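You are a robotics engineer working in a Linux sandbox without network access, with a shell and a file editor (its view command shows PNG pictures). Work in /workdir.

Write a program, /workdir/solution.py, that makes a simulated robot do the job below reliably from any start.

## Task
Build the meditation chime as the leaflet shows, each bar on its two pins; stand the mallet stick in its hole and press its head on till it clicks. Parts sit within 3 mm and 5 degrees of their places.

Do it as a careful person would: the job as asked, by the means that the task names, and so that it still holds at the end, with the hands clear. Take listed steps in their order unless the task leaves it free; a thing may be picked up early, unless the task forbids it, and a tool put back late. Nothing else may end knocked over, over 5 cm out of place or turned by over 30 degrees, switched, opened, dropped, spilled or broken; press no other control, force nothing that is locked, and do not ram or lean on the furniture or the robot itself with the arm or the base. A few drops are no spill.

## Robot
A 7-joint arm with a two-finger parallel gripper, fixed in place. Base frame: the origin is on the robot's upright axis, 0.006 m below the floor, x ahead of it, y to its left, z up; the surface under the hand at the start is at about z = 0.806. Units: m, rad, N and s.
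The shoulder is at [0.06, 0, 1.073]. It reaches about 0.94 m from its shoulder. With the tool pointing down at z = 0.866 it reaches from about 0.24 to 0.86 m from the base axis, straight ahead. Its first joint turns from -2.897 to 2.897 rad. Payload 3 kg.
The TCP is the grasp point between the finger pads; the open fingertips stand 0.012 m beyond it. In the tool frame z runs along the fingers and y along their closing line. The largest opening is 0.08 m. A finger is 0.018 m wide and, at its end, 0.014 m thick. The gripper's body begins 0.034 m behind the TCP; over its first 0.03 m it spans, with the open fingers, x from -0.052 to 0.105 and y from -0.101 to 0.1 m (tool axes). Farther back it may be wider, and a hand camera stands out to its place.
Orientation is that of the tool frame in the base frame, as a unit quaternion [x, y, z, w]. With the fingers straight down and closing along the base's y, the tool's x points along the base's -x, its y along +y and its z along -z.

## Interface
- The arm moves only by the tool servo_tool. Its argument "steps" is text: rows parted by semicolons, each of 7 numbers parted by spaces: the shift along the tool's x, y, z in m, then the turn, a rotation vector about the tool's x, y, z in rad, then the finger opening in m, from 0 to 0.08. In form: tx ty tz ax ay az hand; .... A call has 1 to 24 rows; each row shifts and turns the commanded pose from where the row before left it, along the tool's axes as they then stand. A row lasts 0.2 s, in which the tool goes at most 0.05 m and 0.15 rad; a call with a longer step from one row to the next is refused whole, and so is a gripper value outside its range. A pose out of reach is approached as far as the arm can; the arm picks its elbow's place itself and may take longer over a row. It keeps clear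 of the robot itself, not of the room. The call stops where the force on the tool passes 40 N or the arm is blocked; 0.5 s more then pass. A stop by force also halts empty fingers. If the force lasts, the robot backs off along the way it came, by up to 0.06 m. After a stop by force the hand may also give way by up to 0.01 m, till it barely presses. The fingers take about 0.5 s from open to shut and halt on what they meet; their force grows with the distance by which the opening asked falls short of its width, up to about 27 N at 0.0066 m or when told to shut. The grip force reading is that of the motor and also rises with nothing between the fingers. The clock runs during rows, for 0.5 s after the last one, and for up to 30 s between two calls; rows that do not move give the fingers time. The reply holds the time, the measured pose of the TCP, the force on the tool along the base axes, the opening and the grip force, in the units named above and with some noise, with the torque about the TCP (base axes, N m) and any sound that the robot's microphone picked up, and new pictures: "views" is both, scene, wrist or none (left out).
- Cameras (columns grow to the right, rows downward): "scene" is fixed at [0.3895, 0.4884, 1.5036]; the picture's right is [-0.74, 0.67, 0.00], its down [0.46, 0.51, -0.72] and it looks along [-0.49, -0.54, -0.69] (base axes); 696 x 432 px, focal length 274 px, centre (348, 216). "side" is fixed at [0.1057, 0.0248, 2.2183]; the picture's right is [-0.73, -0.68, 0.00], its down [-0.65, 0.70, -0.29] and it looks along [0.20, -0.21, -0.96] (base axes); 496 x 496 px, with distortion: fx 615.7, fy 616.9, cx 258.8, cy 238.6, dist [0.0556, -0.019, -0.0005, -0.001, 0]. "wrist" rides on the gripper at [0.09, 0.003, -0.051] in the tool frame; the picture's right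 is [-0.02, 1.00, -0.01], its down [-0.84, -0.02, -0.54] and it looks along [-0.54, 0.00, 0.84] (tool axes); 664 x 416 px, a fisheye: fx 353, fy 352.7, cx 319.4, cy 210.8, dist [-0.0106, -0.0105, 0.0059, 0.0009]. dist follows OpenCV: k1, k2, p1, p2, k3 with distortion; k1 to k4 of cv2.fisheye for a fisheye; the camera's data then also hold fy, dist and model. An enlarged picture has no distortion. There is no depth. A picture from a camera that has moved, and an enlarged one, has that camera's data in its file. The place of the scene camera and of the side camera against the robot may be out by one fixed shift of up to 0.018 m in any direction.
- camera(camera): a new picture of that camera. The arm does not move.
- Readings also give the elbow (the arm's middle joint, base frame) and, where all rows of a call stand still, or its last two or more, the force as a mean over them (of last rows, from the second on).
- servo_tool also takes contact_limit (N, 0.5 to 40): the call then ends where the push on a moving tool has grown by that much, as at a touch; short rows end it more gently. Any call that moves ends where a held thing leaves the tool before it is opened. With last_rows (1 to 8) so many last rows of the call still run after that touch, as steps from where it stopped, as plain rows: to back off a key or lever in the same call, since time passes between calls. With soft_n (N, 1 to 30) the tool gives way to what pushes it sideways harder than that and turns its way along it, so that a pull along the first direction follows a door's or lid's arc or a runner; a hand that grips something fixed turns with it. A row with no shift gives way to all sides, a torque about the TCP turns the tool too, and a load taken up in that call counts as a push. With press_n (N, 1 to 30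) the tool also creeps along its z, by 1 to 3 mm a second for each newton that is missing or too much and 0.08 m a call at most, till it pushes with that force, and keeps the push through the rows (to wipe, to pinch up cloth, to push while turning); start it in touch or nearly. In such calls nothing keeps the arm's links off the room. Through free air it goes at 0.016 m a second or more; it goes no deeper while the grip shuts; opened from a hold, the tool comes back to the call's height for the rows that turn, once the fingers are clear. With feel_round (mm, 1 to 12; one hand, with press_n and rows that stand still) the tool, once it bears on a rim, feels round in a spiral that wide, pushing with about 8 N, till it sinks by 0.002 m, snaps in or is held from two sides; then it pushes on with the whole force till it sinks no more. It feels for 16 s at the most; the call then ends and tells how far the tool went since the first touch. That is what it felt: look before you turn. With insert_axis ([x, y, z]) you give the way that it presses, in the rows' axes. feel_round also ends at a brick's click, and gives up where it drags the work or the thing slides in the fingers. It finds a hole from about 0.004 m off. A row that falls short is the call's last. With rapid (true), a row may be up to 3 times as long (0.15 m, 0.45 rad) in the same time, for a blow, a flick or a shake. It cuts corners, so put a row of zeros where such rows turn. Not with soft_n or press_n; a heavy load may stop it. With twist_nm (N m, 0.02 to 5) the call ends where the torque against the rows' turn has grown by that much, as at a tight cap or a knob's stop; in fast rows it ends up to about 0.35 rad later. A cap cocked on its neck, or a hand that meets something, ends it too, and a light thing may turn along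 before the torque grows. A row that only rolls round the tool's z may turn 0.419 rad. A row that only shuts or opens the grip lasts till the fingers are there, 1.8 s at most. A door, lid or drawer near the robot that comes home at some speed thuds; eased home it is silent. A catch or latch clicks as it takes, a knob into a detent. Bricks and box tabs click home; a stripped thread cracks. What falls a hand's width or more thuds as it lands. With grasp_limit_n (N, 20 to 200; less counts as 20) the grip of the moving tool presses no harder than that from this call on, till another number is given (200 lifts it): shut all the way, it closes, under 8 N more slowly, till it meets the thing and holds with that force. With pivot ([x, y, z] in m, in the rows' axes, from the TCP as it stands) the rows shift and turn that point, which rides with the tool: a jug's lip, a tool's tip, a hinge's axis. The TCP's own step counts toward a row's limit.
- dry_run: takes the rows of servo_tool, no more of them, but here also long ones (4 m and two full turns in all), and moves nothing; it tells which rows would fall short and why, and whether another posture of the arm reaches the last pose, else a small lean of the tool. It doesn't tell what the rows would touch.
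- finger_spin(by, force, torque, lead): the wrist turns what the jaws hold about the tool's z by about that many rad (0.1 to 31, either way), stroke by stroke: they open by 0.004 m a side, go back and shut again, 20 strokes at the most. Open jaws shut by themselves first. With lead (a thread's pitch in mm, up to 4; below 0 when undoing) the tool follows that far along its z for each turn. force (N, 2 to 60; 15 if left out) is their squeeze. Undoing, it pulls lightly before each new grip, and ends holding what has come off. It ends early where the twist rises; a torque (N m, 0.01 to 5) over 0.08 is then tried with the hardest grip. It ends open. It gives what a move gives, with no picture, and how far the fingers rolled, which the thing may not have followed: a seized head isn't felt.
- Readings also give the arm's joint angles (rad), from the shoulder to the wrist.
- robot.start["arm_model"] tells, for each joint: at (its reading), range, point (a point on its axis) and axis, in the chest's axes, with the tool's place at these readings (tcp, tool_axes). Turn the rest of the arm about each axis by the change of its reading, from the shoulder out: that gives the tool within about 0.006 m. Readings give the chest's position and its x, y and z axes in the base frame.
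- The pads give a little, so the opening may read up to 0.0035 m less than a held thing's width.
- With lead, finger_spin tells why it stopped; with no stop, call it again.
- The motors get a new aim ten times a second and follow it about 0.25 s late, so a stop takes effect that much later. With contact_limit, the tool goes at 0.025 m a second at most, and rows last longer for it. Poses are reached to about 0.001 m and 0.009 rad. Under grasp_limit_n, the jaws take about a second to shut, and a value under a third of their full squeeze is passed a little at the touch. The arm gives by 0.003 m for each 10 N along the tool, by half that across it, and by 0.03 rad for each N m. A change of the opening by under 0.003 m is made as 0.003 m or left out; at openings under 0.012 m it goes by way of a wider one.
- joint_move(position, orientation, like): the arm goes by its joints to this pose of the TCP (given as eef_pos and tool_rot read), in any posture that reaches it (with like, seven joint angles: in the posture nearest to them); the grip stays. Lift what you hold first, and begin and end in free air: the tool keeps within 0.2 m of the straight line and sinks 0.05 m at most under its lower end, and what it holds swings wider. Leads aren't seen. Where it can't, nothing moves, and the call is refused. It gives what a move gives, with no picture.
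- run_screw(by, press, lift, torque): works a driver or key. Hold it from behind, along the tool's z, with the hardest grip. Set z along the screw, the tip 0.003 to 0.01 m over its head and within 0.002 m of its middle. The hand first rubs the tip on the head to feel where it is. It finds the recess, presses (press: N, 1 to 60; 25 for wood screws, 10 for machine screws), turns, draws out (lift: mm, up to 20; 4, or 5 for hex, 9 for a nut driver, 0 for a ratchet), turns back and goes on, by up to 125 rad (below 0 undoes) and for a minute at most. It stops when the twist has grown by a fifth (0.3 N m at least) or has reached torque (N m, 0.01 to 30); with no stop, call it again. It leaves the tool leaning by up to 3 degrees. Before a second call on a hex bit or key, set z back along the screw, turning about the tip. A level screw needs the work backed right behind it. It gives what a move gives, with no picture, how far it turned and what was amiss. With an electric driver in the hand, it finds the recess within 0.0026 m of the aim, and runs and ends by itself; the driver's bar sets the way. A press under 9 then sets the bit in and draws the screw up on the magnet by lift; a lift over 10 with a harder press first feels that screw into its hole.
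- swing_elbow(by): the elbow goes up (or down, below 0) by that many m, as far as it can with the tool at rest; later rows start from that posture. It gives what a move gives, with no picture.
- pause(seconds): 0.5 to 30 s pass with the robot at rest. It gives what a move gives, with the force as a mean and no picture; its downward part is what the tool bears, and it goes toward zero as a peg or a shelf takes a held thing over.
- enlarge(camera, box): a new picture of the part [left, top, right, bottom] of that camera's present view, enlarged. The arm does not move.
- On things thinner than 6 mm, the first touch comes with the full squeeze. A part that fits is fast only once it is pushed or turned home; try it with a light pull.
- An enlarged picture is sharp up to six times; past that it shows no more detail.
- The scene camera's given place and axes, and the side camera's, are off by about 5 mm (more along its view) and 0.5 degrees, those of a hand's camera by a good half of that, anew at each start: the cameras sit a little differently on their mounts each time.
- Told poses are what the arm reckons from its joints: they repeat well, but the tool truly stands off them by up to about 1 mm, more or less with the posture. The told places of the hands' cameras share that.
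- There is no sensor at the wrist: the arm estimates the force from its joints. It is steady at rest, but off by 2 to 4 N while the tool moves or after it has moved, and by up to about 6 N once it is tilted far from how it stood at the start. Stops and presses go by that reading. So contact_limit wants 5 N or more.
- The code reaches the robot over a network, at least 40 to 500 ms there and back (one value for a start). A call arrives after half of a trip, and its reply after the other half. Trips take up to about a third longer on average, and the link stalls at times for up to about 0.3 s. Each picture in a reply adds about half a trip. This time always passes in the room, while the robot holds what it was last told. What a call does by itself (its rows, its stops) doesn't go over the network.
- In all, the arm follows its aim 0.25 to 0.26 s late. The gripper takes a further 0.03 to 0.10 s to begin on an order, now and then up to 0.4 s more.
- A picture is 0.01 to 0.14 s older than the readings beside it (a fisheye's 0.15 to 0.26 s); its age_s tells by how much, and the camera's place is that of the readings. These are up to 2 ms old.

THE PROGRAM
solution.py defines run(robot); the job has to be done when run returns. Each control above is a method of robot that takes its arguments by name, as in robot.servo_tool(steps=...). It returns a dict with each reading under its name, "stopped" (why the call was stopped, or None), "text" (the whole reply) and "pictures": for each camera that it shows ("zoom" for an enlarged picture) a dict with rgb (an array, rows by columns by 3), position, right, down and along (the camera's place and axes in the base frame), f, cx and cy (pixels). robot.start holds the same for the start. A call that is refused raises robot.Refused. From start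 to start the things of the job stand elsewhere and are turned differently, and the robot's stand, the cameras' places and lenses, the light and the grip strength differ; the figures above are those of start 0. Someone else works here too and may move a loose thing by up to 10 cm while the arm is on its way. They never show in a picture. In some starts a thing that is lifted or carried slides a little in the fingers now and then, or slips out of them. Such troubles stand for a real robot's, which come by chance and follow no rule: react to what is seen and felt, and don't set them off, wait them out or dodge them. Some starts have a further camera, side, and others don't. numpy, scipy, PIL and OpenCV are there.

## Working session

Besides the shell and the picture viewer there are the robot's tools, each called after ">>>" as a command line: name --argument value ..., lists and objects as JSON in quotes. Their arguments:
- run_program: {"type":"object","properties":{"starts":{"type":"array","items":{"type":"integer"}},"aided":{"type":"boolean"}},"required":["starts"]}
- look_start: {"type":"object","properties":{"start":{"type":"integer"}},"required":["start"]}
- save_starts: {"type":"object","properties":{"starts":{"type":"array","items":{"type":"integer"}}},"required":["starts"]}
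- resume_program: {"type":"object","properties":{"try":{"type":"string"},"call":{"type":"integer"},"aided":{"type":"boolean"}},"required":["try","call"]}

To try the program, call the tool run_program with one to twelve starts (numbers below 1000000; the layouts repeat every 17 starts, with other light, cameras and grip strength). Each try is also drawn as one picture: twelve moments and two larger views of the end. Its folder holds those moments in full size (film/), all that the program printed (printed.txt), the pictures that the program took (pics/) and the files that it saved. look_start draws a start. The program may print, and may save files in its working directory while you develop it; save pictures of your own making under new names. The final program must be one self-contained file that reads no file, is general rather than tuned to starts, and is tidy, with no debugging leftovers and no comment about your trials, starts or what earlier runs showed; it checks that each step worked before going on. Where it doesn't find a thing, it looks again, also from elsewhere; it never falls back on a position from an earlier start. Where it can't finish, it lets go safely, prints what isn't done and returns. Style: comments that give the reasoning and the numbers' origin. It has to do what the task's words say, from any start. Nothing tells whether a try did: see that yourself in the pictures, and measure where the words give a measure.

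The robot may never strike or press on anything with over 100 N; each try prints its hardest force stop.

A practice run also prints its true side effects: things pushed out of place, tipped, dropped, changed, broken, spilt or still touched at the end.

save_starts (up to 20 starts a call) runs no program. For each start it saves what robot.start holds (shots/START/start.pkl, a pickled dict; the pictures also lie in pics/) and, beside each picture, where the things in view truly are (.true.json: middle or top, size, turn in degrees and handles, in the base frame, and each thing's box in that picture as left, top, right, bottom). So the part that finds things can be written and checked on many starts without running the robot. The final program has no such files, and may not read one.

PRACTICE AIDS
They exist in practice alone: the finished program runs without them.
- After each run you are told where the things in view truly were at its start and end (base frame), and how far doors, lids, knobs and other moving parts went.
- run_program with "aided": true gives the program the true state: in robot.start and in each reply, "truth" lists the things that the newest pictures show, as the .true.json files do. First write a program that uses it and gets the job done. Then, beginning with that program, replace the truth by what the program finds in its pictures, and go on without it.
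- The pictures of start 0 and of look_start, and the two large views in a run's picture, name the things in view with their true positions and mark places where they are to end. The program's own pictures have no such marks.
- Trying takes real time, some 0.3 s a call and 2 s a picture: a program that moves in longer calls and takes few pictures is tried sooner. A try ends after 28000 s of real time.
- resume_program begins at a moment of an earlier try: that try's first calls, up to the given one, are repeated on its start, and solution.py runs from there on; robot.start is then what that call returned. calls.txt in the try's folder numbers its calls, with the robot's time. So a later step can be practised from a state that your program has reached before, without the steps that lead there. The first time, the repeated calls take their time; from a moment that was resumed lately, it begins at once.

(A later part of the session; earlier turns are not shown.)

```bash
cd /workdir && cat src/20_view* src/40_arm*
```

```text
# ---------------------------------------------------------------------------
# Measuring in the hand camera's pictures
# ---------------------------------------------------------------------------

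GAMMA = 2.2     # of the pictures' brightness scale
BLACK = 25      # added to a brightness, it keeps the grain in dark areas from counting as edges


def told_pose(picture):
    axes = np.column_stack([picture["right"], picture["down"], picture["along"]])
    return pose(picture["position"], Rotation.from_matrix(axes).as_matrix())


def lookup(image, pixels):
    return cv2.remap(image, np.float32(pixels), None, cv2.INTER_LINEAR, borderMode=cv2.BORDER_REPLICATE)


def square_grid(frame, half, cell):
    steps = np.arange(-half, half, cell)
    return carry(frame, np.stack([*np.meshgrid(steps, steps), np.zeros((len(steps),) * 2)], axis=-1))


class View:
    """An enlarged picture (it has no distortion), with the hand as it then stood."""

    def __init__(self, picture, mount_error, hand):
        self.rgb = np.ascontiguousarray(picture["rgb"], np.uint8)
        self.light = np.float32(self.rgb) ** GAMMA
        self.f = picture["f"]
        self.centre = np.array([picture["cx"], picture["cy"]]) - 0.5
        self.told = told_pose(picture)
        self.pose = self.told @ mount_error
        self.hand = hand

    @property
    def eye(self):
        return self.pose[:3, 3]

    def project(self, points):
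        local = (points - self.eye) @ self.pose[:3, :3]
        return local[..., :2] / np.maximum(local[..., 2:], MM) * self.f + self.centre

    def shows(self, points):
        """Which points fall inside the picture and beside the hand, by 15 mrad or more."""
        free = np.zeros(self.rgb.shape[:2], np.uint8)
        free[5:-5, 5:-5] = 1
        for solid in self.hand.solids[:5]:
            hull = cv2.convexHull(np.int32(self.project(carry(self.hand.pose, solid))))
            cv2.fillConvexPoly(free, hull, 0)
            cv2.polylines(free, [hull], True, 0, int(0.03 * self.f))
        pixels = np.clip(np.int32(self.project(points)), 0, np.array(free.shape[::-1]) - 1)
        return free[pixels[..., 1], pixels[..., 0]] > 0

    def on_plane(self, frame, half, cell):
        """The picture laid onto a square in a frame's xy plane, and where it is valid."""
        points = square_grid(frame, half, cell)
        cell_pixels = cell * self.f / np.linalg.norm(frame[:3, 3] - self.eye)
        smooth = cv2.GaussianBlur(self.rgb, (0, 0), max(0.4 * cell_pixels, 0.3))
        return lookup(smooth, self.project(points)), self.shows(points), points


def nearest_edges(view, points, tangents, reach, tint):
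    """For each outline point, the likeliest edge across the outline within about `reach`.

    Gives the direction across, the edge's offset along it, a weight from 0 to 1 and
    the length that a pixel covers there.
    """
    across = unit(np.cross(tangents, points - view.eye))
    along = np.cross(unit(points - view.eye), across)
    pixels = view.project(points)
    per_across, per_along = ((view.project(points + 1e-4 * way) - pixels) / 1e-4 for way in (across, along))
    pixel = 1 / np.linalg.norm(per_across, axis=1)
    reach = np.maximum(reach, 1.2 * pixel)[:, None]
    step = np.maximum(reach / 3, pixel[:, None])
    ticks = np.arange(-10, 11)
    line = pixels[:, None] + (per_across * step)[:, None] * ticks[:, None]
    light = np.mean([lookup(view.light, line + (per_along * step * k)[:, None]) for k in (-1, -0.5, 0, 0.5, 1)], axis=0)
    # Blur spreads the light evenly, so an edge is where the light changes fastest.
    # Its contrast, a difference of logarithms, is alike in light and shade.
    slope, contrast = (np.linalg.norm((profile[:, 2:] - profile[:, :-2]) @ tint, axis=2) for profile in (
        light / (light.mean(axis=1, keepdims=True) + BLACK ** GAMMA), np.log(light ** (1 / GAMMA) + BLACK)))
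    before, here, after, contrast = slope[:, :-2], slope[:, 1:-1], slope[:, 2:], contrast[:, 1:-1]
    vertex = np.clip(0.5 * (before - after) / np.minimum(before - 2 * here + after, -1e-9), -1, 1)
    offsets = (ticks[2:-2] + vertex) * step
    # Wood grain has contrasts of about 0.1, the parts' outlines of 0.3 and more.
    strength = (here > before) * (here >= after) * contrast ** 2 / (contrast ** 2 + 0.15 ** 2)
    likelihood = strength * np.exp(-0.5 * (offsets / reach) ** 2)
    best = np.arange(len(points)), likelihood.argmax(axis=1)
    return across, offsets[best], likelihood[best] ** 2 / (likelihood.sum(axis=1) + 0.01), pixel


def visible_outline(parts, view, others):
    """The parts' outline where the view can see it, in the first part's frame."""
    outlines = [part.outline(view.eye) for part in parts]
    points, tangents = (np.vstack([outline[k] for outline in outlines]) for k in (0, 1))
    shapes = np.concatenate([outline[2] + 100 * k for k, outline in enumerate(outlines)])
    local = carry(inverse(parts[0].pose), points)
    seen = view.shows(points) & (local[:, 2] > parts[0].hem)
    for part in (*parts, *others):
        seen[seen] = ~part.hides(points[seen], view.eye)
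    return local[seen], tangents[seen] @ parts[0].pose[:3, :3], shapes[seen]


def place_parts(parts, new_pose):
    """Put the first part at a pose and take the others along."""
    for part in parts[1:]:
        offset = difference(parts[0].pose, part.pose)
        part.pose = new_pose @ pose(offset[:3], offset[3:])
    parts[0].pose = new_pose


def support(parts, views, others=(), if_hidden=0.0):
    """How much of the outline lies on edges, from 0 to 1; holes and pins count like bodies."""
    shares = []
    for view in views:
        points, tangents, shapes = visible_outline(parts, view, others)
        if len(points) >= 10:
            frame = parts[0].pose
            weight = nearest_edges(view, carry(frame, points), tangents @ frame[:3, :3].T, 0.4 * MM, parts[0].tint)[2]
            shares += [(np.mean(weight[shapes == s] > 0.25), min(np.sum(shapes == s), 40))
                       for s in np.unique(shapes)]
    return float(np.average([s[0] for s in shares], weights=[s[1] for s in shares])) if shares else if_hidden


def draw_to_edges(parts, views, slack, others, reaches):
    """Move the parts, as one body, onto the edges found within ever smaller reaches (mm)."""
    start = parts[0].pose
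    # The seventh unknown is how much thinner or fatter its shading makes a round thing look.
    stiffness = 1 / (np.r_[slack, 0.01 if parts[0].turns else 0.2] * MM) ** 2
    for reach in np.array(reaches) * MM:
        outlines = [(view, *visible_outline(parts, view, others)[:2]) for view in views]
        frame = parts[0].pose
        for _ in range(4):
            matrix, vector = np.diag(stiffness), stiffness * np.r_[difference(frame, start), 0]
            for view, points, tangents in outlines:
                if len(points) < 10:
                    continue
                across, offset, weight, pixel = nearest_edges(
                    view, carry(frame, points), tangents @ frame[:3, :3].T, reach, parts[0].tint)
                # For the same reason a round thing's width mustn't set its distance.
                sight = unit(points * parts[0].core - carry(inverse(frame), view.eye))
                across = np.cross(np.cross(sight, across @ frame[:3, :3]), sight)
                slopes = np.column_stack([across, np.cross(points, across), np.ones(len(points))])
                # Neighbouring points err together: a view counts as 60 free measurements.
                weight = weight * min(1, 60 / len(points)) / ((reach / 3) ** 2 + (pixel / 3) ** 2)
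                matrix += slopes.T @ (slopes * weight[:, None])
                vector += slopes.T @ (weight * offset)
            change = np.linalg.solve(matrix, vector)
            frame = frame @ pose(change[:3], change[3:6])
        place_parts(parts, frame)


def fit(parts, views, slack, others=(), reach=3, starts=()):
    """Fit the parts to the views, from their pose and then from the other starts; gives the support.

    `slack` is how far the first part may be expected to shift (mm) and turn (mrad) along its
    own axes, `reach` how far its outline may be off (mm). A wide reach can catch an edge of
    the background, so a narrow one is tried first.
    """
    wide = [step for step in (8, 5, 3, 1.5, 0.7, 0.35) if step <= reach]
    best, best_pose = 0.0, parts[0].pose
    trials = [(best_pose, wide[-2:], 0.97)] + [(start, wide, 0.9) for start in (best_pose, *starts)]
    for start, reaches, enough in trials:
        place_parts(parts, start)
        draw_to_edges(parts, views, slack, others, reaches)
        seen = support(parts, views, others)
        if seen > best + 0.025:
            best, best_pose = seen, parts[0].pose
        if best > enough:
            break
    place_parts(parts, best_pose)
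    return best


def paint_likeness(rgb, paint):
    hue, saturation, value = cv2.split(cv2.cvtColor(np.float32(rgb / 255), cv2.COLOR_RGB2HSV))
    if paint == "white":
        return np.clip((0.4 - saturation) / 0.15, 0, 1) * np.clip((value / np.median(value) - 0.7) / 0.2, 0, 1)
    centre, play, least = paint
    off = np.degrees(wrap(np.radians(hue - centre)))
    return np.exp(-(off / play) ** 4) * np.clip((saturation - least) / 0.2 + 0.5, 0, 1)


def edge_field(rgb, tint=np.eye(3)):
    """Edge directions, squared as complex numbers so that it doesn't matter which side is darker."""
    log = np.log(np.float32(rgb) + BLACK) @ tint
    slope = (cv2.Sobel(log, -1, 1, 0) + 1j * cv2.Sobel(log, -1, 0, 1)) / 4
    return (slope ** 2).sum(axis=2) / ((abs(slope) ** 2).sum(axis=2) + 0.2 ** 2)


def peaks(score, places, count):
    """Indices of the best scores that are at least 14 mm apart."""
    for _ in range(count):
        best = np.unravel_index(score.argmax(), score.shape)
        yield best
        score = np.where(np.linalg.norm(places - places[best], axis=2) < 14 * MM, -1, score)


def search(part, view, middle, half, lying=np.eye(4), cell=2 * MM, count=3):
    """The likeliest (score, pose) of a part whose origin is about level with `middle`.

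    The outline from above is matched, in every turn, against the picture laid onto that level.
    """
    rgb, valid, places = view.on_plane(pose(middle), half, cell)
    edges = valid * edge_field(rgb, part.tint)
    paint = valid * paint_likeness(rgb, part.paint) if part.paint else None
    if part.paint and paint.sum() * cell ** 2 < (12 * MM) ** 2:
        return []

    model = copy.copy(part)
    model.pose = lying
    points, tangents, _ = model.outline(10 * UP)
    seen = ~model.hides(points, 10 * UP)
    points, normals = points[seen] @ (1, 1j, 0) / cell, unit(tangents[seen, :2]) @ (1j, -1)

    size = fft.next_fast_len(len(rgb) + int(abs(points).max()))

    def spectrum(at, values):
        stencil = np.zeros((size, size), np.complex64)
        np.add.at(stencil, (np.int32(at.imag.round()) % size, np.int32(at.real.round()) % size), values)
        return fft.fft2(stencil).conj() / len(at)

    edges = fft.fft2(np.complex64(edges), (size, size))
    paint = fft.fft2(np.complex64(paint), (size, size)) if part.paint else None
    turns = part.turns if lying[2, 2] > 0.9 else 1
    angles = np.arange(0, 2 * np.pi / turns, 1.6 / abs(points).max()) if turns else [0.0]
    score, turn = np.full(valid.shape, -1.0), np.zeros(valid.shape)
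    for angle in angles:
        spin = np.exp(1j * angle)
        match = edges * spectrum(points * spin, (normals * spin) ** 2)
        if part.paint:
            # The paint has to fill the outline, and to end soon outside it.
            inner = np.r_[points * 0.85, points * 0.4]
            outer = points * (1 + 4 / abs(points.real).max()) + 1j * points.imag * 0.8 * (turns > 0)
            match = match / 2 + paint * (spectrum(inner * spin, 1) - spectrum(outer * spin, 0.7)) / 2
        match = fft.ifft2(match).real[:len(rgb), :len(rgb)]
        turn[match > score] = angle
        score = np.maximum(score, match)
    return [(score[best], pose(places[best], (0, 0, turn[best])) @ lying) for best in peaks(score, places, count)]


def search_upright(views, middle, half, mm):
    """The likeliest (score, pose) of the standing stick, its top about level with `middle`.

    It has no outline from above, so its two sides are looked up in the pictures themselves.
    """
    tops = square_grid(pose(middle), half, 2 * MM)
    feet = tops - UP * STICK_LENGTH * mm
    heights = np.arange(HOLDER_HEIGHT + 6, STICK_LENGTH, 10)
    score = np.zeros(feet.shape[:2])
    for view in views:
        smooth = cv2.GaussianBlur(view.rgb, (0, 0), 1)
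        edges = edge_field(smooth)
        edges, grey = np.float32(np.dstack([edges.real, edges.imag])), np.log(np.float32(smooth).mean(axis=2) + BLACK)
        across = unit(np.cross(UP, feet - view.eye))
        normal = -(unit(view.project(tops) - view.project(feet)) @ (1, -1j)) ** 2
        shades = []
        for height in heights:
            axis = feet + UP * height * mm
            radius = (SLEEVE_RADIUS if height < SLEEVE_LENGTH else SHAFT_RADIUS) * mm
            sides = [(lookup(edges, view.project(axis + side * radius * across)) @ (1, 1j) * normal).real
                     for side in (-1, 1)]
            score += np.minimum(*sides) * view.shows(axis) / len(heights)
            shades.append(lookup(grey, view.project(axis)))
        # The black sleeve has to be darker than all of the wooden shaft.
        shades = np.array(shades)
        step = shades[heights > SLEEVE_LENGTH + 10].min(axis=0) - shades[heights < SLEEVE_LENGTH - 10].max(axis=0)
        score += np.clip(step, 0, 0.5) * view.shows(feet + UP * SLEEVE_LENGTH * mm)
    return [(score[best] / len(views), pose(tops[best])) for best in peaks(score, feet, 3)]


def stereo_points(first, second, middle, half):
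    """Points on whatever stands on the bench, from two views side by side.

    Laid onto the bench's plane, the two pictures differ only by a shift along their
    baseline, which grows with a thing's height.
    """
    cell = 1.25 * MM
    frame = pose(middle, (0, 0, heading(second.eye - first.eye)))
    (left, left_valid, places), (right, right_valid, _) = (v.on_plane(frame, half, cell) for v in (first, second))
    right = np.uint8(np.clip(right * (left[left_valid].mean(0) / right[right_valid].mean(0)), 0, 255))
    matcher = cv2.StereoSGBM_create(-4, 80, 5, P1=300, P2=2400, disp12MaxDiff=1, uniquenessRatio=12,
                                    speckleWindowSize=400, speckleRange=1, mode=cv2.STEREO_SGBM_MODE_HH)
    pad = ((0, 0), (80, 4), (0, 0))
    shift = matcher.compute(np.pad(left, pad), np.pad(right, pad))[:, 80:-4] / 16
    rows, columns = np.indices(shift.shape)
    left_valid, right_valid = (cv2.erode(np.uint8(v), np.ones((7, 7))) > 0 for v in (left_valid, right_valid))
    good = left_valid & right_valid[rows, np.clip(columns - np.int32(shift), 0, len(left) - 1)] & (shift > 0)
    good[1::2] = good[:, 1::2] = False
    share = shift[good] * cell / (shift[good] * cell + np.linalg.norm(second.eye - first.eye))
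    return places[good] + (first.eye - places[good]) * share[:, None]


def board_points(view, middle, half, base, loads):
    """Points on the felt boards, level with `middle`, that the loads lie on, and on their rails."""
    def grown(mask, cells):
        change = cv2.dilate if cells > 0 else cv2.erode
        return change(np.uint8(mask), np.ones((2 * abs(cells) + 1,) * 2)) > 0

    rgb, valid, places = view.on_plane(pose(middle), half, 2 * MM)
    behind = [part.hides(places.reshape(-1, 3), view.eye).reshape(valid.shape) for part in (base, *loads)]
    covered, bare = np.any(behind, axis=0) & ~behind[0], valid & ~np.any(behind, axis=0)
    # Grey felt has about a quarter of the bench's warmth, wood in shadow over a half.
    warmth = rgb @ (2.0, 0, -1)
    dark = warmth < 0.42 * np.percentile(warmth[valid], 80)
    felt = grown(grown(bare & dark, -2), 2)
    # The loads join up the patches of felt that they and the rails divide.
    patches = cv2.connectedComponents(np.uint8(felt | grown(covered, 2)))[1]
    boards = np.zeros(valid.shape, np.uint8)
    for patch in np.intersect1d(patches[covered], patches[felt]):
        cv2.fillConvexPoly(boards, cv2.convexHull(cv2.findNonZero(np.uint8(felt & (patches == patch)))), 1)
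    rails = places[grown(boards, -3) & grown(bare & ~dark, -1)]
    rails += (view.eye - rails) * (RAIL_HEIGHT - BOARD_HEIGHT) * MM / (view.eye - middle)[2]
    # A wooden rim, one cell wide, runs round the felt.
    return np.vstack([places[grown(boards, 1)], rails])


# ---------------------------------------------------------------------------
# The arm and its camera
# ---------------------------------------------------------------------------

def tool_pose(position, yaw, pitch=0.0):
    """Fingers down, the camera looking toward yaw; a positive pitch steepens its view."""
    return pose(position, (0, 0, yaw)) @ pose(turn=(0, np.pi + pitch, 0))


def backed(tool, distance):
    return tool @ pose((0, 0, -distance))


class Arm:
    """Turns poses in the base frame into the relative rows of servo_tool."""

    def __init__(self, robot):
        self.robot = robot
        self.sounds = ""
        self.read(robot.start)
        self.aim = self.tool
        self.opening = WIDE
        model = robot.start["arm_model"]
        self.shoulder, elbow, wrist = np.add(robot.start["chest position"], model["point"])[[1, 3, 5]]
        self.wrist = carry(inverse(self.tool), wrist)
        self.length = np.linalg.norm(elbow - self.shoulder) + np.linalg.norm(wrist - elbow)
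        # With the fingers down, the last joint reads the arm's bearing less the tool's yaw.
        # A lean adds to that reading, so 0.25 rad are kept in hand at both ends.
        self.mid_twist = -np.mean(model["range"][6])
        self.most_twist = np.ptp(model["range"][6]) / 2 - 0.25

    def read(self, reply):
        self.reply = reply
        self.tool = pose(reply["eef_pos"], Rotation.from_quat(reply["tool_rot"]).as_matrix())
        self.gap = reply["finger_gap"]
        self.force = np.array(reply["force"])  #dev
        self.sounds += str(reply.get("heard", ""))

    def bearing(self, point):
        return heading(point - self.shoulder)

    def to_polar(self, tool):
        """Radius, bearing, height, yaw from the wrist's mid-range, and lean off straight down."""
        place = tool[:3, 3]
        axis = np.cross(-UP, tool[:3, 2])
        lean = unit(axis) * np.arctan2(np.linalg.norm(axis), -tool[2, 2])
        yaw = heading(pose(turn=-lean)[:3, :3] @ -tool[:3, 0])
        twist = wrap(yaw - self.bearing(place) - self.mid_twist)
        return np.r_[np.linalg.norm((place - self.shoulder)[:2]), self.bearing(place), place[2], twist, lean]

    def from_polar(self, polar):
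        radius, bearing, height, twist = polar[:4]
        place = np.r_[self.shoulder[:2] + radius * np.array([np.cos(bearing), np.sin(bearing)]), height]
        return pose(place, polar[4:]) @ tool_pose((0, 0, 0), twist + bearing + self.mid_twist)

    def spare_reach(self, tool):
        """How far the arm is from straight at a pose; below 0 if it can't take that pose."""
        radius, _, _, twist = self.to_polar(tool)[:4]
        if radius < 0.2 or abs(twist) > self.most_twist:
            return -1.0
        shoulder = carry(inverse(tool), self.shoulder)
        aside = np.linalg.norm(shoulder[:2]) - np.linalg.norm(self.wrist[:2])
        # The stated reach ends 7 mm short of the straight arm; as much again is the margin.
        return self.length - 14 * MM - np.hypot(aside, shoulder[2] - self.wrist[2])

    def drawn_in(self, tool):
        """The pose, brought toward the robot if it is too far out."""
        polar = self.to_polar(tool)
        polar[0] -= np.clip(-1.2 * self.spare_reach(tool), 0, 0.1) * (polar[0] > 0.5)
        return self.from_polar(polar)

    def between(self, start, end, step, turn):
        """Poses on the way round the robot, turning by the side that the last joint allows."""
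        first, last = self.to_polar(start), self.to_polar(end)
        change = last - first
        length = np.linalg.norm(change[:3] * (1, max(first[0], last[0]), 1))
        angle = abs(change[1] + change[3]) + np.linalg.norm(change[4:])
        count = int(max(length / step, angle / turn)) + 1
        return [self.from_polar(polar) for polar in np.linspace(first, last, count + 1)[1:]]

    def rows(self, path):
        steps = [difference(a, b) for a, b in zip([self.aim] + path, path)]
        return ";".join(" ".join(f"{x:.6f}" for x in (*step, self.opening)) for step in steps)

    def move(self, *targets, step=0.045, **options):
        """Go through the poses; False if the arm was stopped or fell short."""
        path = [self.aim]
        for target in targets:
            # A still row lets the arm, which follows 0.25 s late, catch up at each corner.
            path += self.between(path[-1], target, step, 0.14) + [target]
        for first in range(1, len(path), MAX_ROWS):
            chunk = path[first:first + MAX_ROWS]
            self.read(self.robot.servo_tool(steps=self.rows(chunk), **options))
            if self.reply["stopped"] or "out of reach" in self.reply["text"]:
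                note("move ended", str(self.reply["stopped"])[:70], difference(chunk[-1], self.tool) * 1000, self.force)  #dev
                self.aim = self.got_to([self.aim] + chunk)
                return False
            self.aim = chunk[-1]
        return True

    def got_to(self, path):
        """The arm's aim after a stop: as far along the path as the tool got, unless it left the path."""
        if "is now the measured one" in self.reply["text"]:
            return self.tool
        poses = [at for a, b in zip(path, path[1:]) for at in (a, *self.between(a, b, 0.3 * MM, 0.004))]
        gaps = [np.linalg.norm((at - self.tool) * (0.1, 0.1, 0.1, 1)) for at in poses]
        return poses[np.argmin(gaps)] if min(gaps) < 3 * MM else self.tool

    def correct_aim(self):
        """In free air poses are reached to 1 mm and 0.009 rad; beyond that the reckoned aim has drifted."""
        target, error = self.aim, difference(self.aim, self.tool)
        if np.linalg.norm(error[:3]) > 1.8 * MM or np.linalg.norm(error[3:]) > 0.012:
            note("off aim", error * 1000)  #dev
            self.aim = self.tool
            self.move(target)

    def settle(self, target):
        """Reach a nearby pose to about half of the motors' step; False if something is in the way.

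        The aim keeps the correction, so a straight move from it stays on the line.
        """
        aim = target
        for _ in range(5):
            if not self.move(aim, step=0.005, contact_limit=TOUCH):
                return False
            shift = target[:3, 3] - self.tool[:3, 3]
            turn = self.tool[:3, :3] @ difference(self.tool, target)[3:]
            shift, turn = shift * (abs(shift) > 0.55 * MM), turn * (abs(turn) > 0.0052)
            if not shift.any() and not turn.any():
                break
            aim = pose(self.aim[:3, 3] + np.clip(0.8 * shift, -MM, MM), 0.8 * turn) @ pose(turn=self.aim[:3, :3])
        note("settled", _, difference(target, self.tool) * 1000)  #dev
        return True

    def press(self, force, seconds=1.0, **options):
        """Push along the tool's z, or along insert_axis; the aim creeps on with it."""
        before = self.tool
        self.read(self.robot.servo_tool(steps=self.rows([self.aim] * round(seconds / 0.2)), press_n=force, **options))
        self.aim = pose((self.tool - before)[:3, 3]) @ self.aim

    def shift(self, by, **options):
        return self.move(pose(by) @ self.aim, **options)

    def grip(self, opening):
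        self.opening = float(np.clip(opening, 0, WIDE))
        self.read(self.robot.servo_tool(steps=self.rows([self.aim] * 3)))

    def raise_elbow(self):
        """The elbow creeps sideways over many moves; upright it stays away from the room."""
        bearing = self.bearing(self.tool[:3, 3])
        if abs((self.reply["elbow"] - self.shoulder) @ (-np.sin(bearing), np.cos(bearing), 0)) > 0.1:
            self.read(self.robot.swing_elbow(by=0.3))


class Camera:
    """The hand camera."""

    def __init__(self, arm):
        self.arm = arm
        self.lens = arm.robot.start["pictures"]["wrist"]
        self.size = np.array(np.shape(self.lens["rgb"])[1::-1])
        self.mount = inverse(arm.tool) @ told_pose(self.lens)
        self.mount_error = np.eye(4)

    def enlarge(self, box):
        reply = self.arm.robot.enlarge(camera="wrist", box=[int(edge) for edge in box])
        return View(reply["pictures"]["zoom"], self.mount_error, make_hand(self.arm.gap, self.arm.tool))

    def wide_view(self):
        return self.enlarge((0, 0, *self.size))

    def view(self, point=None, share=1.0):
        """A square round a point, or round the middle; its side is a share of the picture's height."""
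        side, middle = int(self.size[1] * share), self.size / 2
        if point is not None:
            ray = unit(carry(inverse(self.arm.tool @ self.mount), point))
            middle = unit(ray[:2]) * np.arccos(ray[2]) * self.lens["f"] + (self.lens["cx"], self.lens["cy"])
        corner = np.int32(np.clip(middle - side / 2, 0, self.size - side))
        return self.enlarge((*corner, *(corner + side)))

    def stance(self, point, height, yaw, pitch):
        """The tool pose from which the camera, that high above a point, looks at it."""
        tool = tool_pose((0, 0, 0), yaw, pitch)
        camera = tool @ self.mount
        return pose(point - carry(camera, (0, 0, -height / camera[2, 2]))) @ tool
```

```bash
cd /workdir && cat src/50_bench*
```

```text
# ---------------------------------------------------------------------------
# What lies where, and how the hand gets about without touching it
# ---------------------------------------------------------------------------

class Setback(Exception):
    """A step didn't work out."""


class Blocked(Setback):
    """The hand didn't get where it was going."""


# How far a pose may be off before a fit: three shifts in mm, three turns in mrad.
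ON_THE_LEVEL = (5, 5, 1, 2, 2, 30)
AS_IT_LAY = (5, 5, 4, 20, 20, 50)
ANYHOW = (15, 15, 15, 300, 300, 100)

# A right fit has 0.8 to 1 of its outline on edges, less in shade; a wrong one about 0.4.
SEEN = 0.6


class Bench:
    def __init__(self, robot):
        self.arm = Arm(robot)
        self.camera = Camera(self.arm)
        self.base = make_base()
        self.bridges = [make_bridge(), make_bridge()]
        self.bars = [make_bar(number, colour) for number, colour in enumerate(BAR_PAINTS)]
        self.stick, self.head = make_stick(), make_head()
        self.parts = [self.base, *self.bridges, *self.bars, self.stick, self.head]
        self.built = [self.base]
        self.held, self.in_hand = None, None            # the part in the fingers, and its pose there
        self.lost_at = collections.defaultdict(list)    # where parts went missing
        self.snags = []                                 # tool poses that turned out to be blocked
        self.bump_height = 0.0                          # the highest that the hand has met something unmapped
        self.mm = MM                                    # one model millimetre at this kit's size
        self.level = BENCH_GUESS
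        self.clutter = np.zeros((0, 3))                 # points on tall things that aren't parts
        self.boards = np.zeros((0, 3))                  # points on the boards and rails

    def others(self, *parts):
        return [part for part in self.parts if part.pose is not None and part not in parts]

    # -- getting about --

    def obstacles(self, *without):
        return np.vstack([self.clutter] + [part.skin() for part in self.others(*without)])

    def room(self, tools, points):
        """The least distance of the hand and its load from the points, over some tool poses."""
        hand = make_hand(WIDE, np.eye(4))
        movers = [(hand, hand.pose)] + [(self.held, self.in_hand)] * (self.held is not None)
        return min(part.distance(points, tool @ offset).min(initial=1) for tool in tools for part, offset in movers)

    def move(self, *targets, **options):
        """Move the arm and keep track of its load; False if it was stopped."""
        arrived = self.arm.move(*targets, **options)
        self.track_load()
        return arrived

    def track_load(self):
        if self.held:
            self.held.pose = self.arm.tool @ self.in_hand
            # The thinnest part is 8 mm thick, and the opening reads 3.5 mm short at most.
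            if self.arm.gap < 3.5 * MM:
                lost, self.held = self.held, None
                self.lose(lost)
                raise Setback(f"the {lost.name} slipped out of the fingers")

    def travel(self, target):
        """Go up, across and down, no higher than it takes to clear everything by 15 mm."""
        self.arm.raise_elbow()
        ends, points = (self.arm.aim, target), self.obstacles(self.held)
        for height in max(self.bump_height + 0.05, *(end[2, 3] for end in ends)) + np.arange(0, 0.25, 0.025):
            way = [self.arm.drawn_in(raised(end, height - end[2, 3])) for end in ends]
            if self.room(self.arm.between(*way, 0.02, 0.15), points) > 15 * MM:
                break
        note("travel at", (height - self.level) * 1000)  #dev
        if not self.move(*way, target):
            if self.arm.reply["stopped"]:
                self.bump_height = max(self.bump_height, self.arm.tool[2, 3])
            raise Blocked("the arm was stopped on its way")
        self.arm.correct_aim()

    def stand_over(self, point, height, turn=0.0, pitch=0.25):
        """Aim the camera at a point, as nearly from the given side and slant as there is room."""
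        points = self.obstacles(self.held)
        for higher, yaw, slant in itertools.product((0, 0.06, 0.12), (turn, turn / 2, 0), (0, 0.15, 0.3, 0.45, 0.6)):
            tool = self.camera.stance(point, height + higher, self.arm.bearing(point) + yaw, pitch - slant)
            if self.arm.spare_reach(tool) > 0.02 and self.room([tool], points) > 20 * MM:
                self.travel(tool)
                return True
        return False

    def three_views(self):
        """Views from here, from 5 cm aside and from 5 cm farther in or out."""
        polar = self.arm.to_polar(self.arm.aim)
        views = [self.camera.view()]
        for change in ((0, 0.05 / polar[0]), (np.copysign(0.05, 0.3 - polar[0]), 0)):
            place = self.arm.from_polar(polar + np.pad(change, (0, 5)))[:3, 3]
            self.move(pose(place, self.arm.aim[:3, :3]))
            views.append(self.camera.view())
        return views

    def views_round(self, part):
        """Close views from two sides; together they fix its height and tilt, which one view can't."""
        share = 1.0 if part.turns else 0.6
        return [self.camera.view(part.middle, share) for turn in (-0.9, 0.9)
                if self.stand_over(part.middle, 0.19, turn, -0.15)]

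    # -- the base, the kit's size and the camera's mount --

    def resize(self, factor):
        self.mm *= factor
        for part in self.parts:
            part.resize(self.mm / MM)

    def sight_base(self, view, middle, half):
        """Find the base in one view. A kit of another size looks nearer or farther there."""
        starts = [pose((found[:3, 3] - view.eye) * farther) @ found
                  for _, found in search(self.base, view, middle, half, cell=4 * MM)
                  for farther in (0, -0.04, 0.04, -0.08)]
        self.base.pose = starts[0]
        return fit([self.base], [view], (20, 20, 30, 15, 15, 60), reach=8, starts=starts[1:])

    def find_base(self):
        """Look round from the start's height, which is clear of everything on the bench."""
        height = max(self.arm.tool[2, 3], self.level + 0.33)
        for bearing in (0.2, -0.5, 0.9, -1.2, 1.6, -1.9):
            self.travel(self.arm.from_polar(np.r_[0.38, bearing, height, -self.arm.mid_twist, 0, 0, 0]))
            middle = np.r_[self.arm.tool[:2, 3], self.level + BASE_HEIGHT * self.mm]
            for _, found in search(self.base, self.camera.wide_view(), middle, 0.55, cell=4 * MM, count=1):
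                if self.stand_over(found[:3, 3], 0.36):
                    view = self.camera.view()
                    seen = self.sight_base(view, found[:3, 3], 0.3)
                    note("base", _, seen)  #dev
                    if seen > 0.7:
                        return view
                    self.base.pose = None
        raise Setback("the base wasn't found")

    def calibrate(self):
        """Find the base's pose, its size and the mount error that agree with views from all sides."""
        sightings = [(self.find_base(), self.base.pose)]
        self.agree(sightings)
        for turn, pitch, height in ((-1.6, -0.1, 0.24), (-0.5, 0.55, 0.3), (0.3, -0.15, 0.23),
                                    (1.5, 0.45, 0.3), (3.0, 0.0, 0.25)):
            known = self.base.pose
            if self.stand_over(known[:3, 3], height, turn, pitch):
                view = self.camera.view()
                seen = self.sight_base(view, known[:3, 3], 0.26)
                note("calibration view", seen)  #dev
                if seen > 0.7:
                    sightings.append((view, self.base.pose))
            self.base.pose = known
            self.agree(sightings)
        if len(sightings) < 3:
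            raise Setback("the base couldn't be measured")
        self.touch_base()

    def touch_base(self):
        """The views tell least how far up the fingers the camera sits; a touch on the base tells that."""
        spot = carry(self.base.pose, (0, 40 * self.mm, 0))
        touch = backed(tool_pose(spot, self.arm.bearing(spot)), FINGERTIP)
        self.arm.opening = 0
        self.travel(raised(touch, 0.015))
        if not self.move(raised(touch, -6 * MM), step=0.002, contact_limit=TOUCH):
            note("touch base", (self.arm.tool - touch)[:3, 3] * 1000, self.arm.force)  #dev
            self.arm.press(5, 1.6)
            error = np.clip(self.arm.tool[2, 3] - touch[2, 3], -3 * MM, 3 * MM)
            note("touch base", error * 1000, self.arm.force)  #dev
            camera = self.camera
            camera.mount_error = pose(-error * camera.mount[2, :3]) @ camera.mount_error
            self.base.pose, self.level = raised(self.base.pose, error), self.level + error
        self.move(raised(touch, 0.03))
        note("after press", difference(self.arm.aim, self.arm.tool) * 1000)  #dev
        self.arm.opening = WIDE

    def agree(self, sightings):
        start = pose(self.base.place, (0, 0, heading(self.base.pose[:3, 0])))
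        corners = self.base.solids[0][:4] * 0.8

        def misfit(x):
            base, size, mount_error = start @ pose(x[:3], (0, 0, x[3])), 1 + x[4], pose(x[5:8], x[8:])
            # The mount is good to 3 mm and 5 mrad, the guessed height to 10 mm, a view to 0.3 mm.
            errors = [x[5:8] / (3 * MM), x[8:] / 0.005,
                      [(base[2, 3] - BASE_HEIGHT * self.mm * size - BENCH_GUESS) / (10 * MM)]]
            for view, seen_at in sightings:
                seen = carry(inverse(view.pose) @ seen_at, corners)
                reckoned = carry(inverse(view.told @ mount_error) @ base, corners * size)
                errors.append(np.cross(unit(seen), reckoned).ravel() / (0.3 * MM * size))
            return np.concatenate(errors)

        x = least_squares(misfit, np.zeros(11), x_scale=MM, loss="soft_l1", f_scale=2).x
        self.base.pose = start @ pose(x[:3], (0, 0, x[3]))
        self.camera.mount_error = pose(x[5:8], x[8:])
        self.resize(1 + x[4])
        # A sighting of the resized base lies as much farther along its line of sight.
        sightings[:] = [(view, pose((at[:3, 3] - view.eye) * x[4]) @ at) for view, at in sightings]
        self.level = self.base.place[2] - BASE_HEIGHT * self.mm
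        note("agree", len(sightings), "size", self.mm * 1e6, "level", self.level * 1000, "mount", x[5:] * 1000, "base", self.base.place * 1000)  #dev

    def seek_base(self):
        """Find the base again after it has been moved, with all that is built on it."""
        known, others = self.base.pose, self.others(*self.built)
        for turn in (0, 1.5, -1.5):
            if self.stand_over(known[:3, 3], 0.36, turn):
                view = self.camera.view()
                # Bars may hide the marks that tell its two ends apart.
                starts = [found @ pose(turn=(0, 0, half_turn)) for half_turn in (0, np.pi)
                          for _, found in search(self.base, view, known[:3, 3], 0.3, cell=3 * MM)]
                if fit(self.built, [view], ON_THE_LEVEL, others, 8, starts) > 0.7:
                    return
                place_parts(self.built, known)
        raise Setback("the base wasn't found")

    # -- the loose parts --

    def behind(self):
        """The direction across the base, away from the robot and the bench's front edge."""
        across = self.base.pose[:3, 1]
        return across * np.sign((self.base.place - self.arm.shoulder) @ across)

    def stations(self):
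        """Places to look at: the parts are laid out up to 0.45 m beside the base and 0.3 m behind it."""
        return [carry(self.base.pose, (x, 0, -BASE_HEIGHT * self.mm)) + y * self.behind()
                for x, y in ((0.33, 0.0), (0.2, 0.17), (-0.05, 0.19), (-0.3, 0.2), (-0.33, -0.02))]

    def survey(self):
        self.calibrate()
        looks = [(station, self.three_views()) for station in self.stations() if self.stand_over(station, 0.36)]
        for part in (*self.bars, *self.bridges, self.stick, self.head):
            self.spot(part, looks)
        self.map_clutter(looks)
        self.map_boards(looks)

    def map_boards(self, looks):
        loads = self.others(self.base, self.stick, self.head)
        cloud = np.vstack([board_points(views[0], station + UP * BOARD_HEIGHT * self.mm, 0.28, self.base, loads)
                           for station, views in looks])
        # Set 3 mm low, the points don't count against fingertips that stop just over them.
        self.boards = cloud[np.unique((cloud / (4 * MM)).round(), axis=0, return_index=True)[1]] - UP * 3 * MM

    def map_clutter(self, looks):
        clouds = [self.clutter]
        for station, (first, *partners) in looks:
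            one, other = (stereo_points(first, partner, station, 0.32) for partner in partners)
            # Wood grain makes false points along one baseline, but not the same along both.
            if len(one) and len(other):
                clouds.append(one[cKDTree(other).query(one)[0] < 4 * MM])
        cloud = np.unique((np.vstack(clouds) / (4 * MM)).round(), axis=0) * 4 * MM
        # The hand's body passes over anything lower than the fingers are long.
        cloud = cloud[cloud[:, 2] > self.level + 30 * MM]
        for part in self.others():
            cloud = cloud[part.distance(cloud) > 20 * MM]
        # A surface has some 25 points within 12 mm of each; stray points have few.
        self.clutter = cloud[cKDTree(cloud).query(cloud, 12)[0][:, -1] < 12 * MM] if len(cloud) else cloud

    def rests(self, part, fallen):
        """The heights over the bench and the attitudes at which to search for a part's origin."""
        floors = [RAIL_HEIGHT if part in self.bars else BOARD_HEIGHT if part in self.bridges else BOARD_HEIGHT / 2]
        attitudes = [np.eye(4)]
        if fallen:
            floors = [BOARD_HEIGHT / 2, RAIL_HEIGHT, BASE_HEIGHT, BASE_HEIGHT + BRIDGE_HEIGHT + BAR_THICKNESS]
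            attitudes += [pose(turn=(np.pi / 2, 0, 0))] * (part is not self.head)
        return [(floor * self.mm - carry(lying, part.corners)[:, 2].min(), lying)
                for floor, lying in itertools.product(floors, attitudes)]

    def leanings(self, part):
        """Poses from which to fit a part that may lean on something."""
        if part is self.head or part is self.stick and part.pose[2, 2] > 0.9:
            return []
        length = np.eye(3)[part.extent.argmax()]
        across = unit(np.cross(part.pose[2, :3], length))
        return [part.turned(pitch * across) @ inverse(part.pose) @ part.turned(roll * length)
                for pitch in both_ways(0.22, 0.45) for roll in both_ways(*[0.5] * bool(part.turns))][1:]

    def lose(self, part):
        self.lost_at[part].append(part.middle)
        part.pose = None

    def seek(self, part):
        """Look for a lost part round where it was last, then all over the bench."""
        self.arm.opening = WIDE
        last = (self.lost_at[part] or [self.base.place])[-1]
        for place in sorted((last, self.base.place, *self.stations()), key=lambda place: np.linalg.norm(place - last)):
            station = np.r_[place[:2], self.level]
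            if not self.stand_over(station, 0.3):
                continue
            views = self.three_views()
            # Whatever moved this part may have moved its neighbours.
            moved = [other for other in self.others(*self.built) if np.linalg.norm(other.middle - station) < 0.15
                     and support([other], views, self.others(other), if_hidden=1.0) < 0.4]
            for other in moved:
                self.lose(other)
            for sought in (*moved, part):
                if not self.spot(sought, [(station, views)], least=1.25):
                    self.spot(sought, [(station, views)], fallen=True)
            if part.pose is not None:
                return
        raise Setback(f"the {part.name} wasn't found")

    def matches(self, part, looks, fallen):
        for (station, views), (height, lying) in itertools.product(looks, self.rests(part, fallen)):
            middle = np.r_[station[:2], self.level + height]
            if part is self.stick and lying[2, 2] > 0.9:
                found = search_upright(views, middle, 0.2, self.mm)
            else:
                found = search(part, views[0], middle, 0.28, lying, count=3 if part.turns else 8)
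            yield from ((score, at, views) for score, at in found)

    def spot(self, part, looks, fallen=False, least=1.0):
        """Set the part's pose to its best match in the looks; False if none is good enough.

        Support and half the score add up to 1.1 to 1.4 for the right thing, to 0.9 for look-alikes.
        """
        others, best = self.others(part), None
        matches = [match for match in self.matches(part, looks, fallen)
                   if all(other.distance(carry(match[1], [part.centre]))[0] > 0 for other in others)]
        for score, part.pose, views in sorted(matches, key=lambda match: -match[0])[:8 if fallen else 5]:
            if fallen:
                seen = fit([part], views, self.allowed(part, ANYHOW), others, 8, self.leanings(part))
            else:
                seen = fit([part], views, self.allowed(part, np.multiply(AS_IT_LAY, 2)), others)
            note("   ", part.name, score, seen, carry(inverse(self.base.pose), part.middle) * 1000, part.pose[2, :3] * 10)  #dev
            # A part's picture in the leaflet fits only if it is sunk into the bench.
            if seen + score / 2 > least and part.bottom > self.level - 6 * MM:
                least, best = seen + score / 2, part.pose
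                if seen > 0.95:
                    break
        part.pose = best
        note("spotted", part.name, least, best is not None and truth_error(part))  #dev
        return best is not None

    def allowed(self, part, slack):
        """A ball's outline doesn't show its turns."""
        return (*slack[:3], 0.1, 0.1, 0.1) if part is self.head else slack
```

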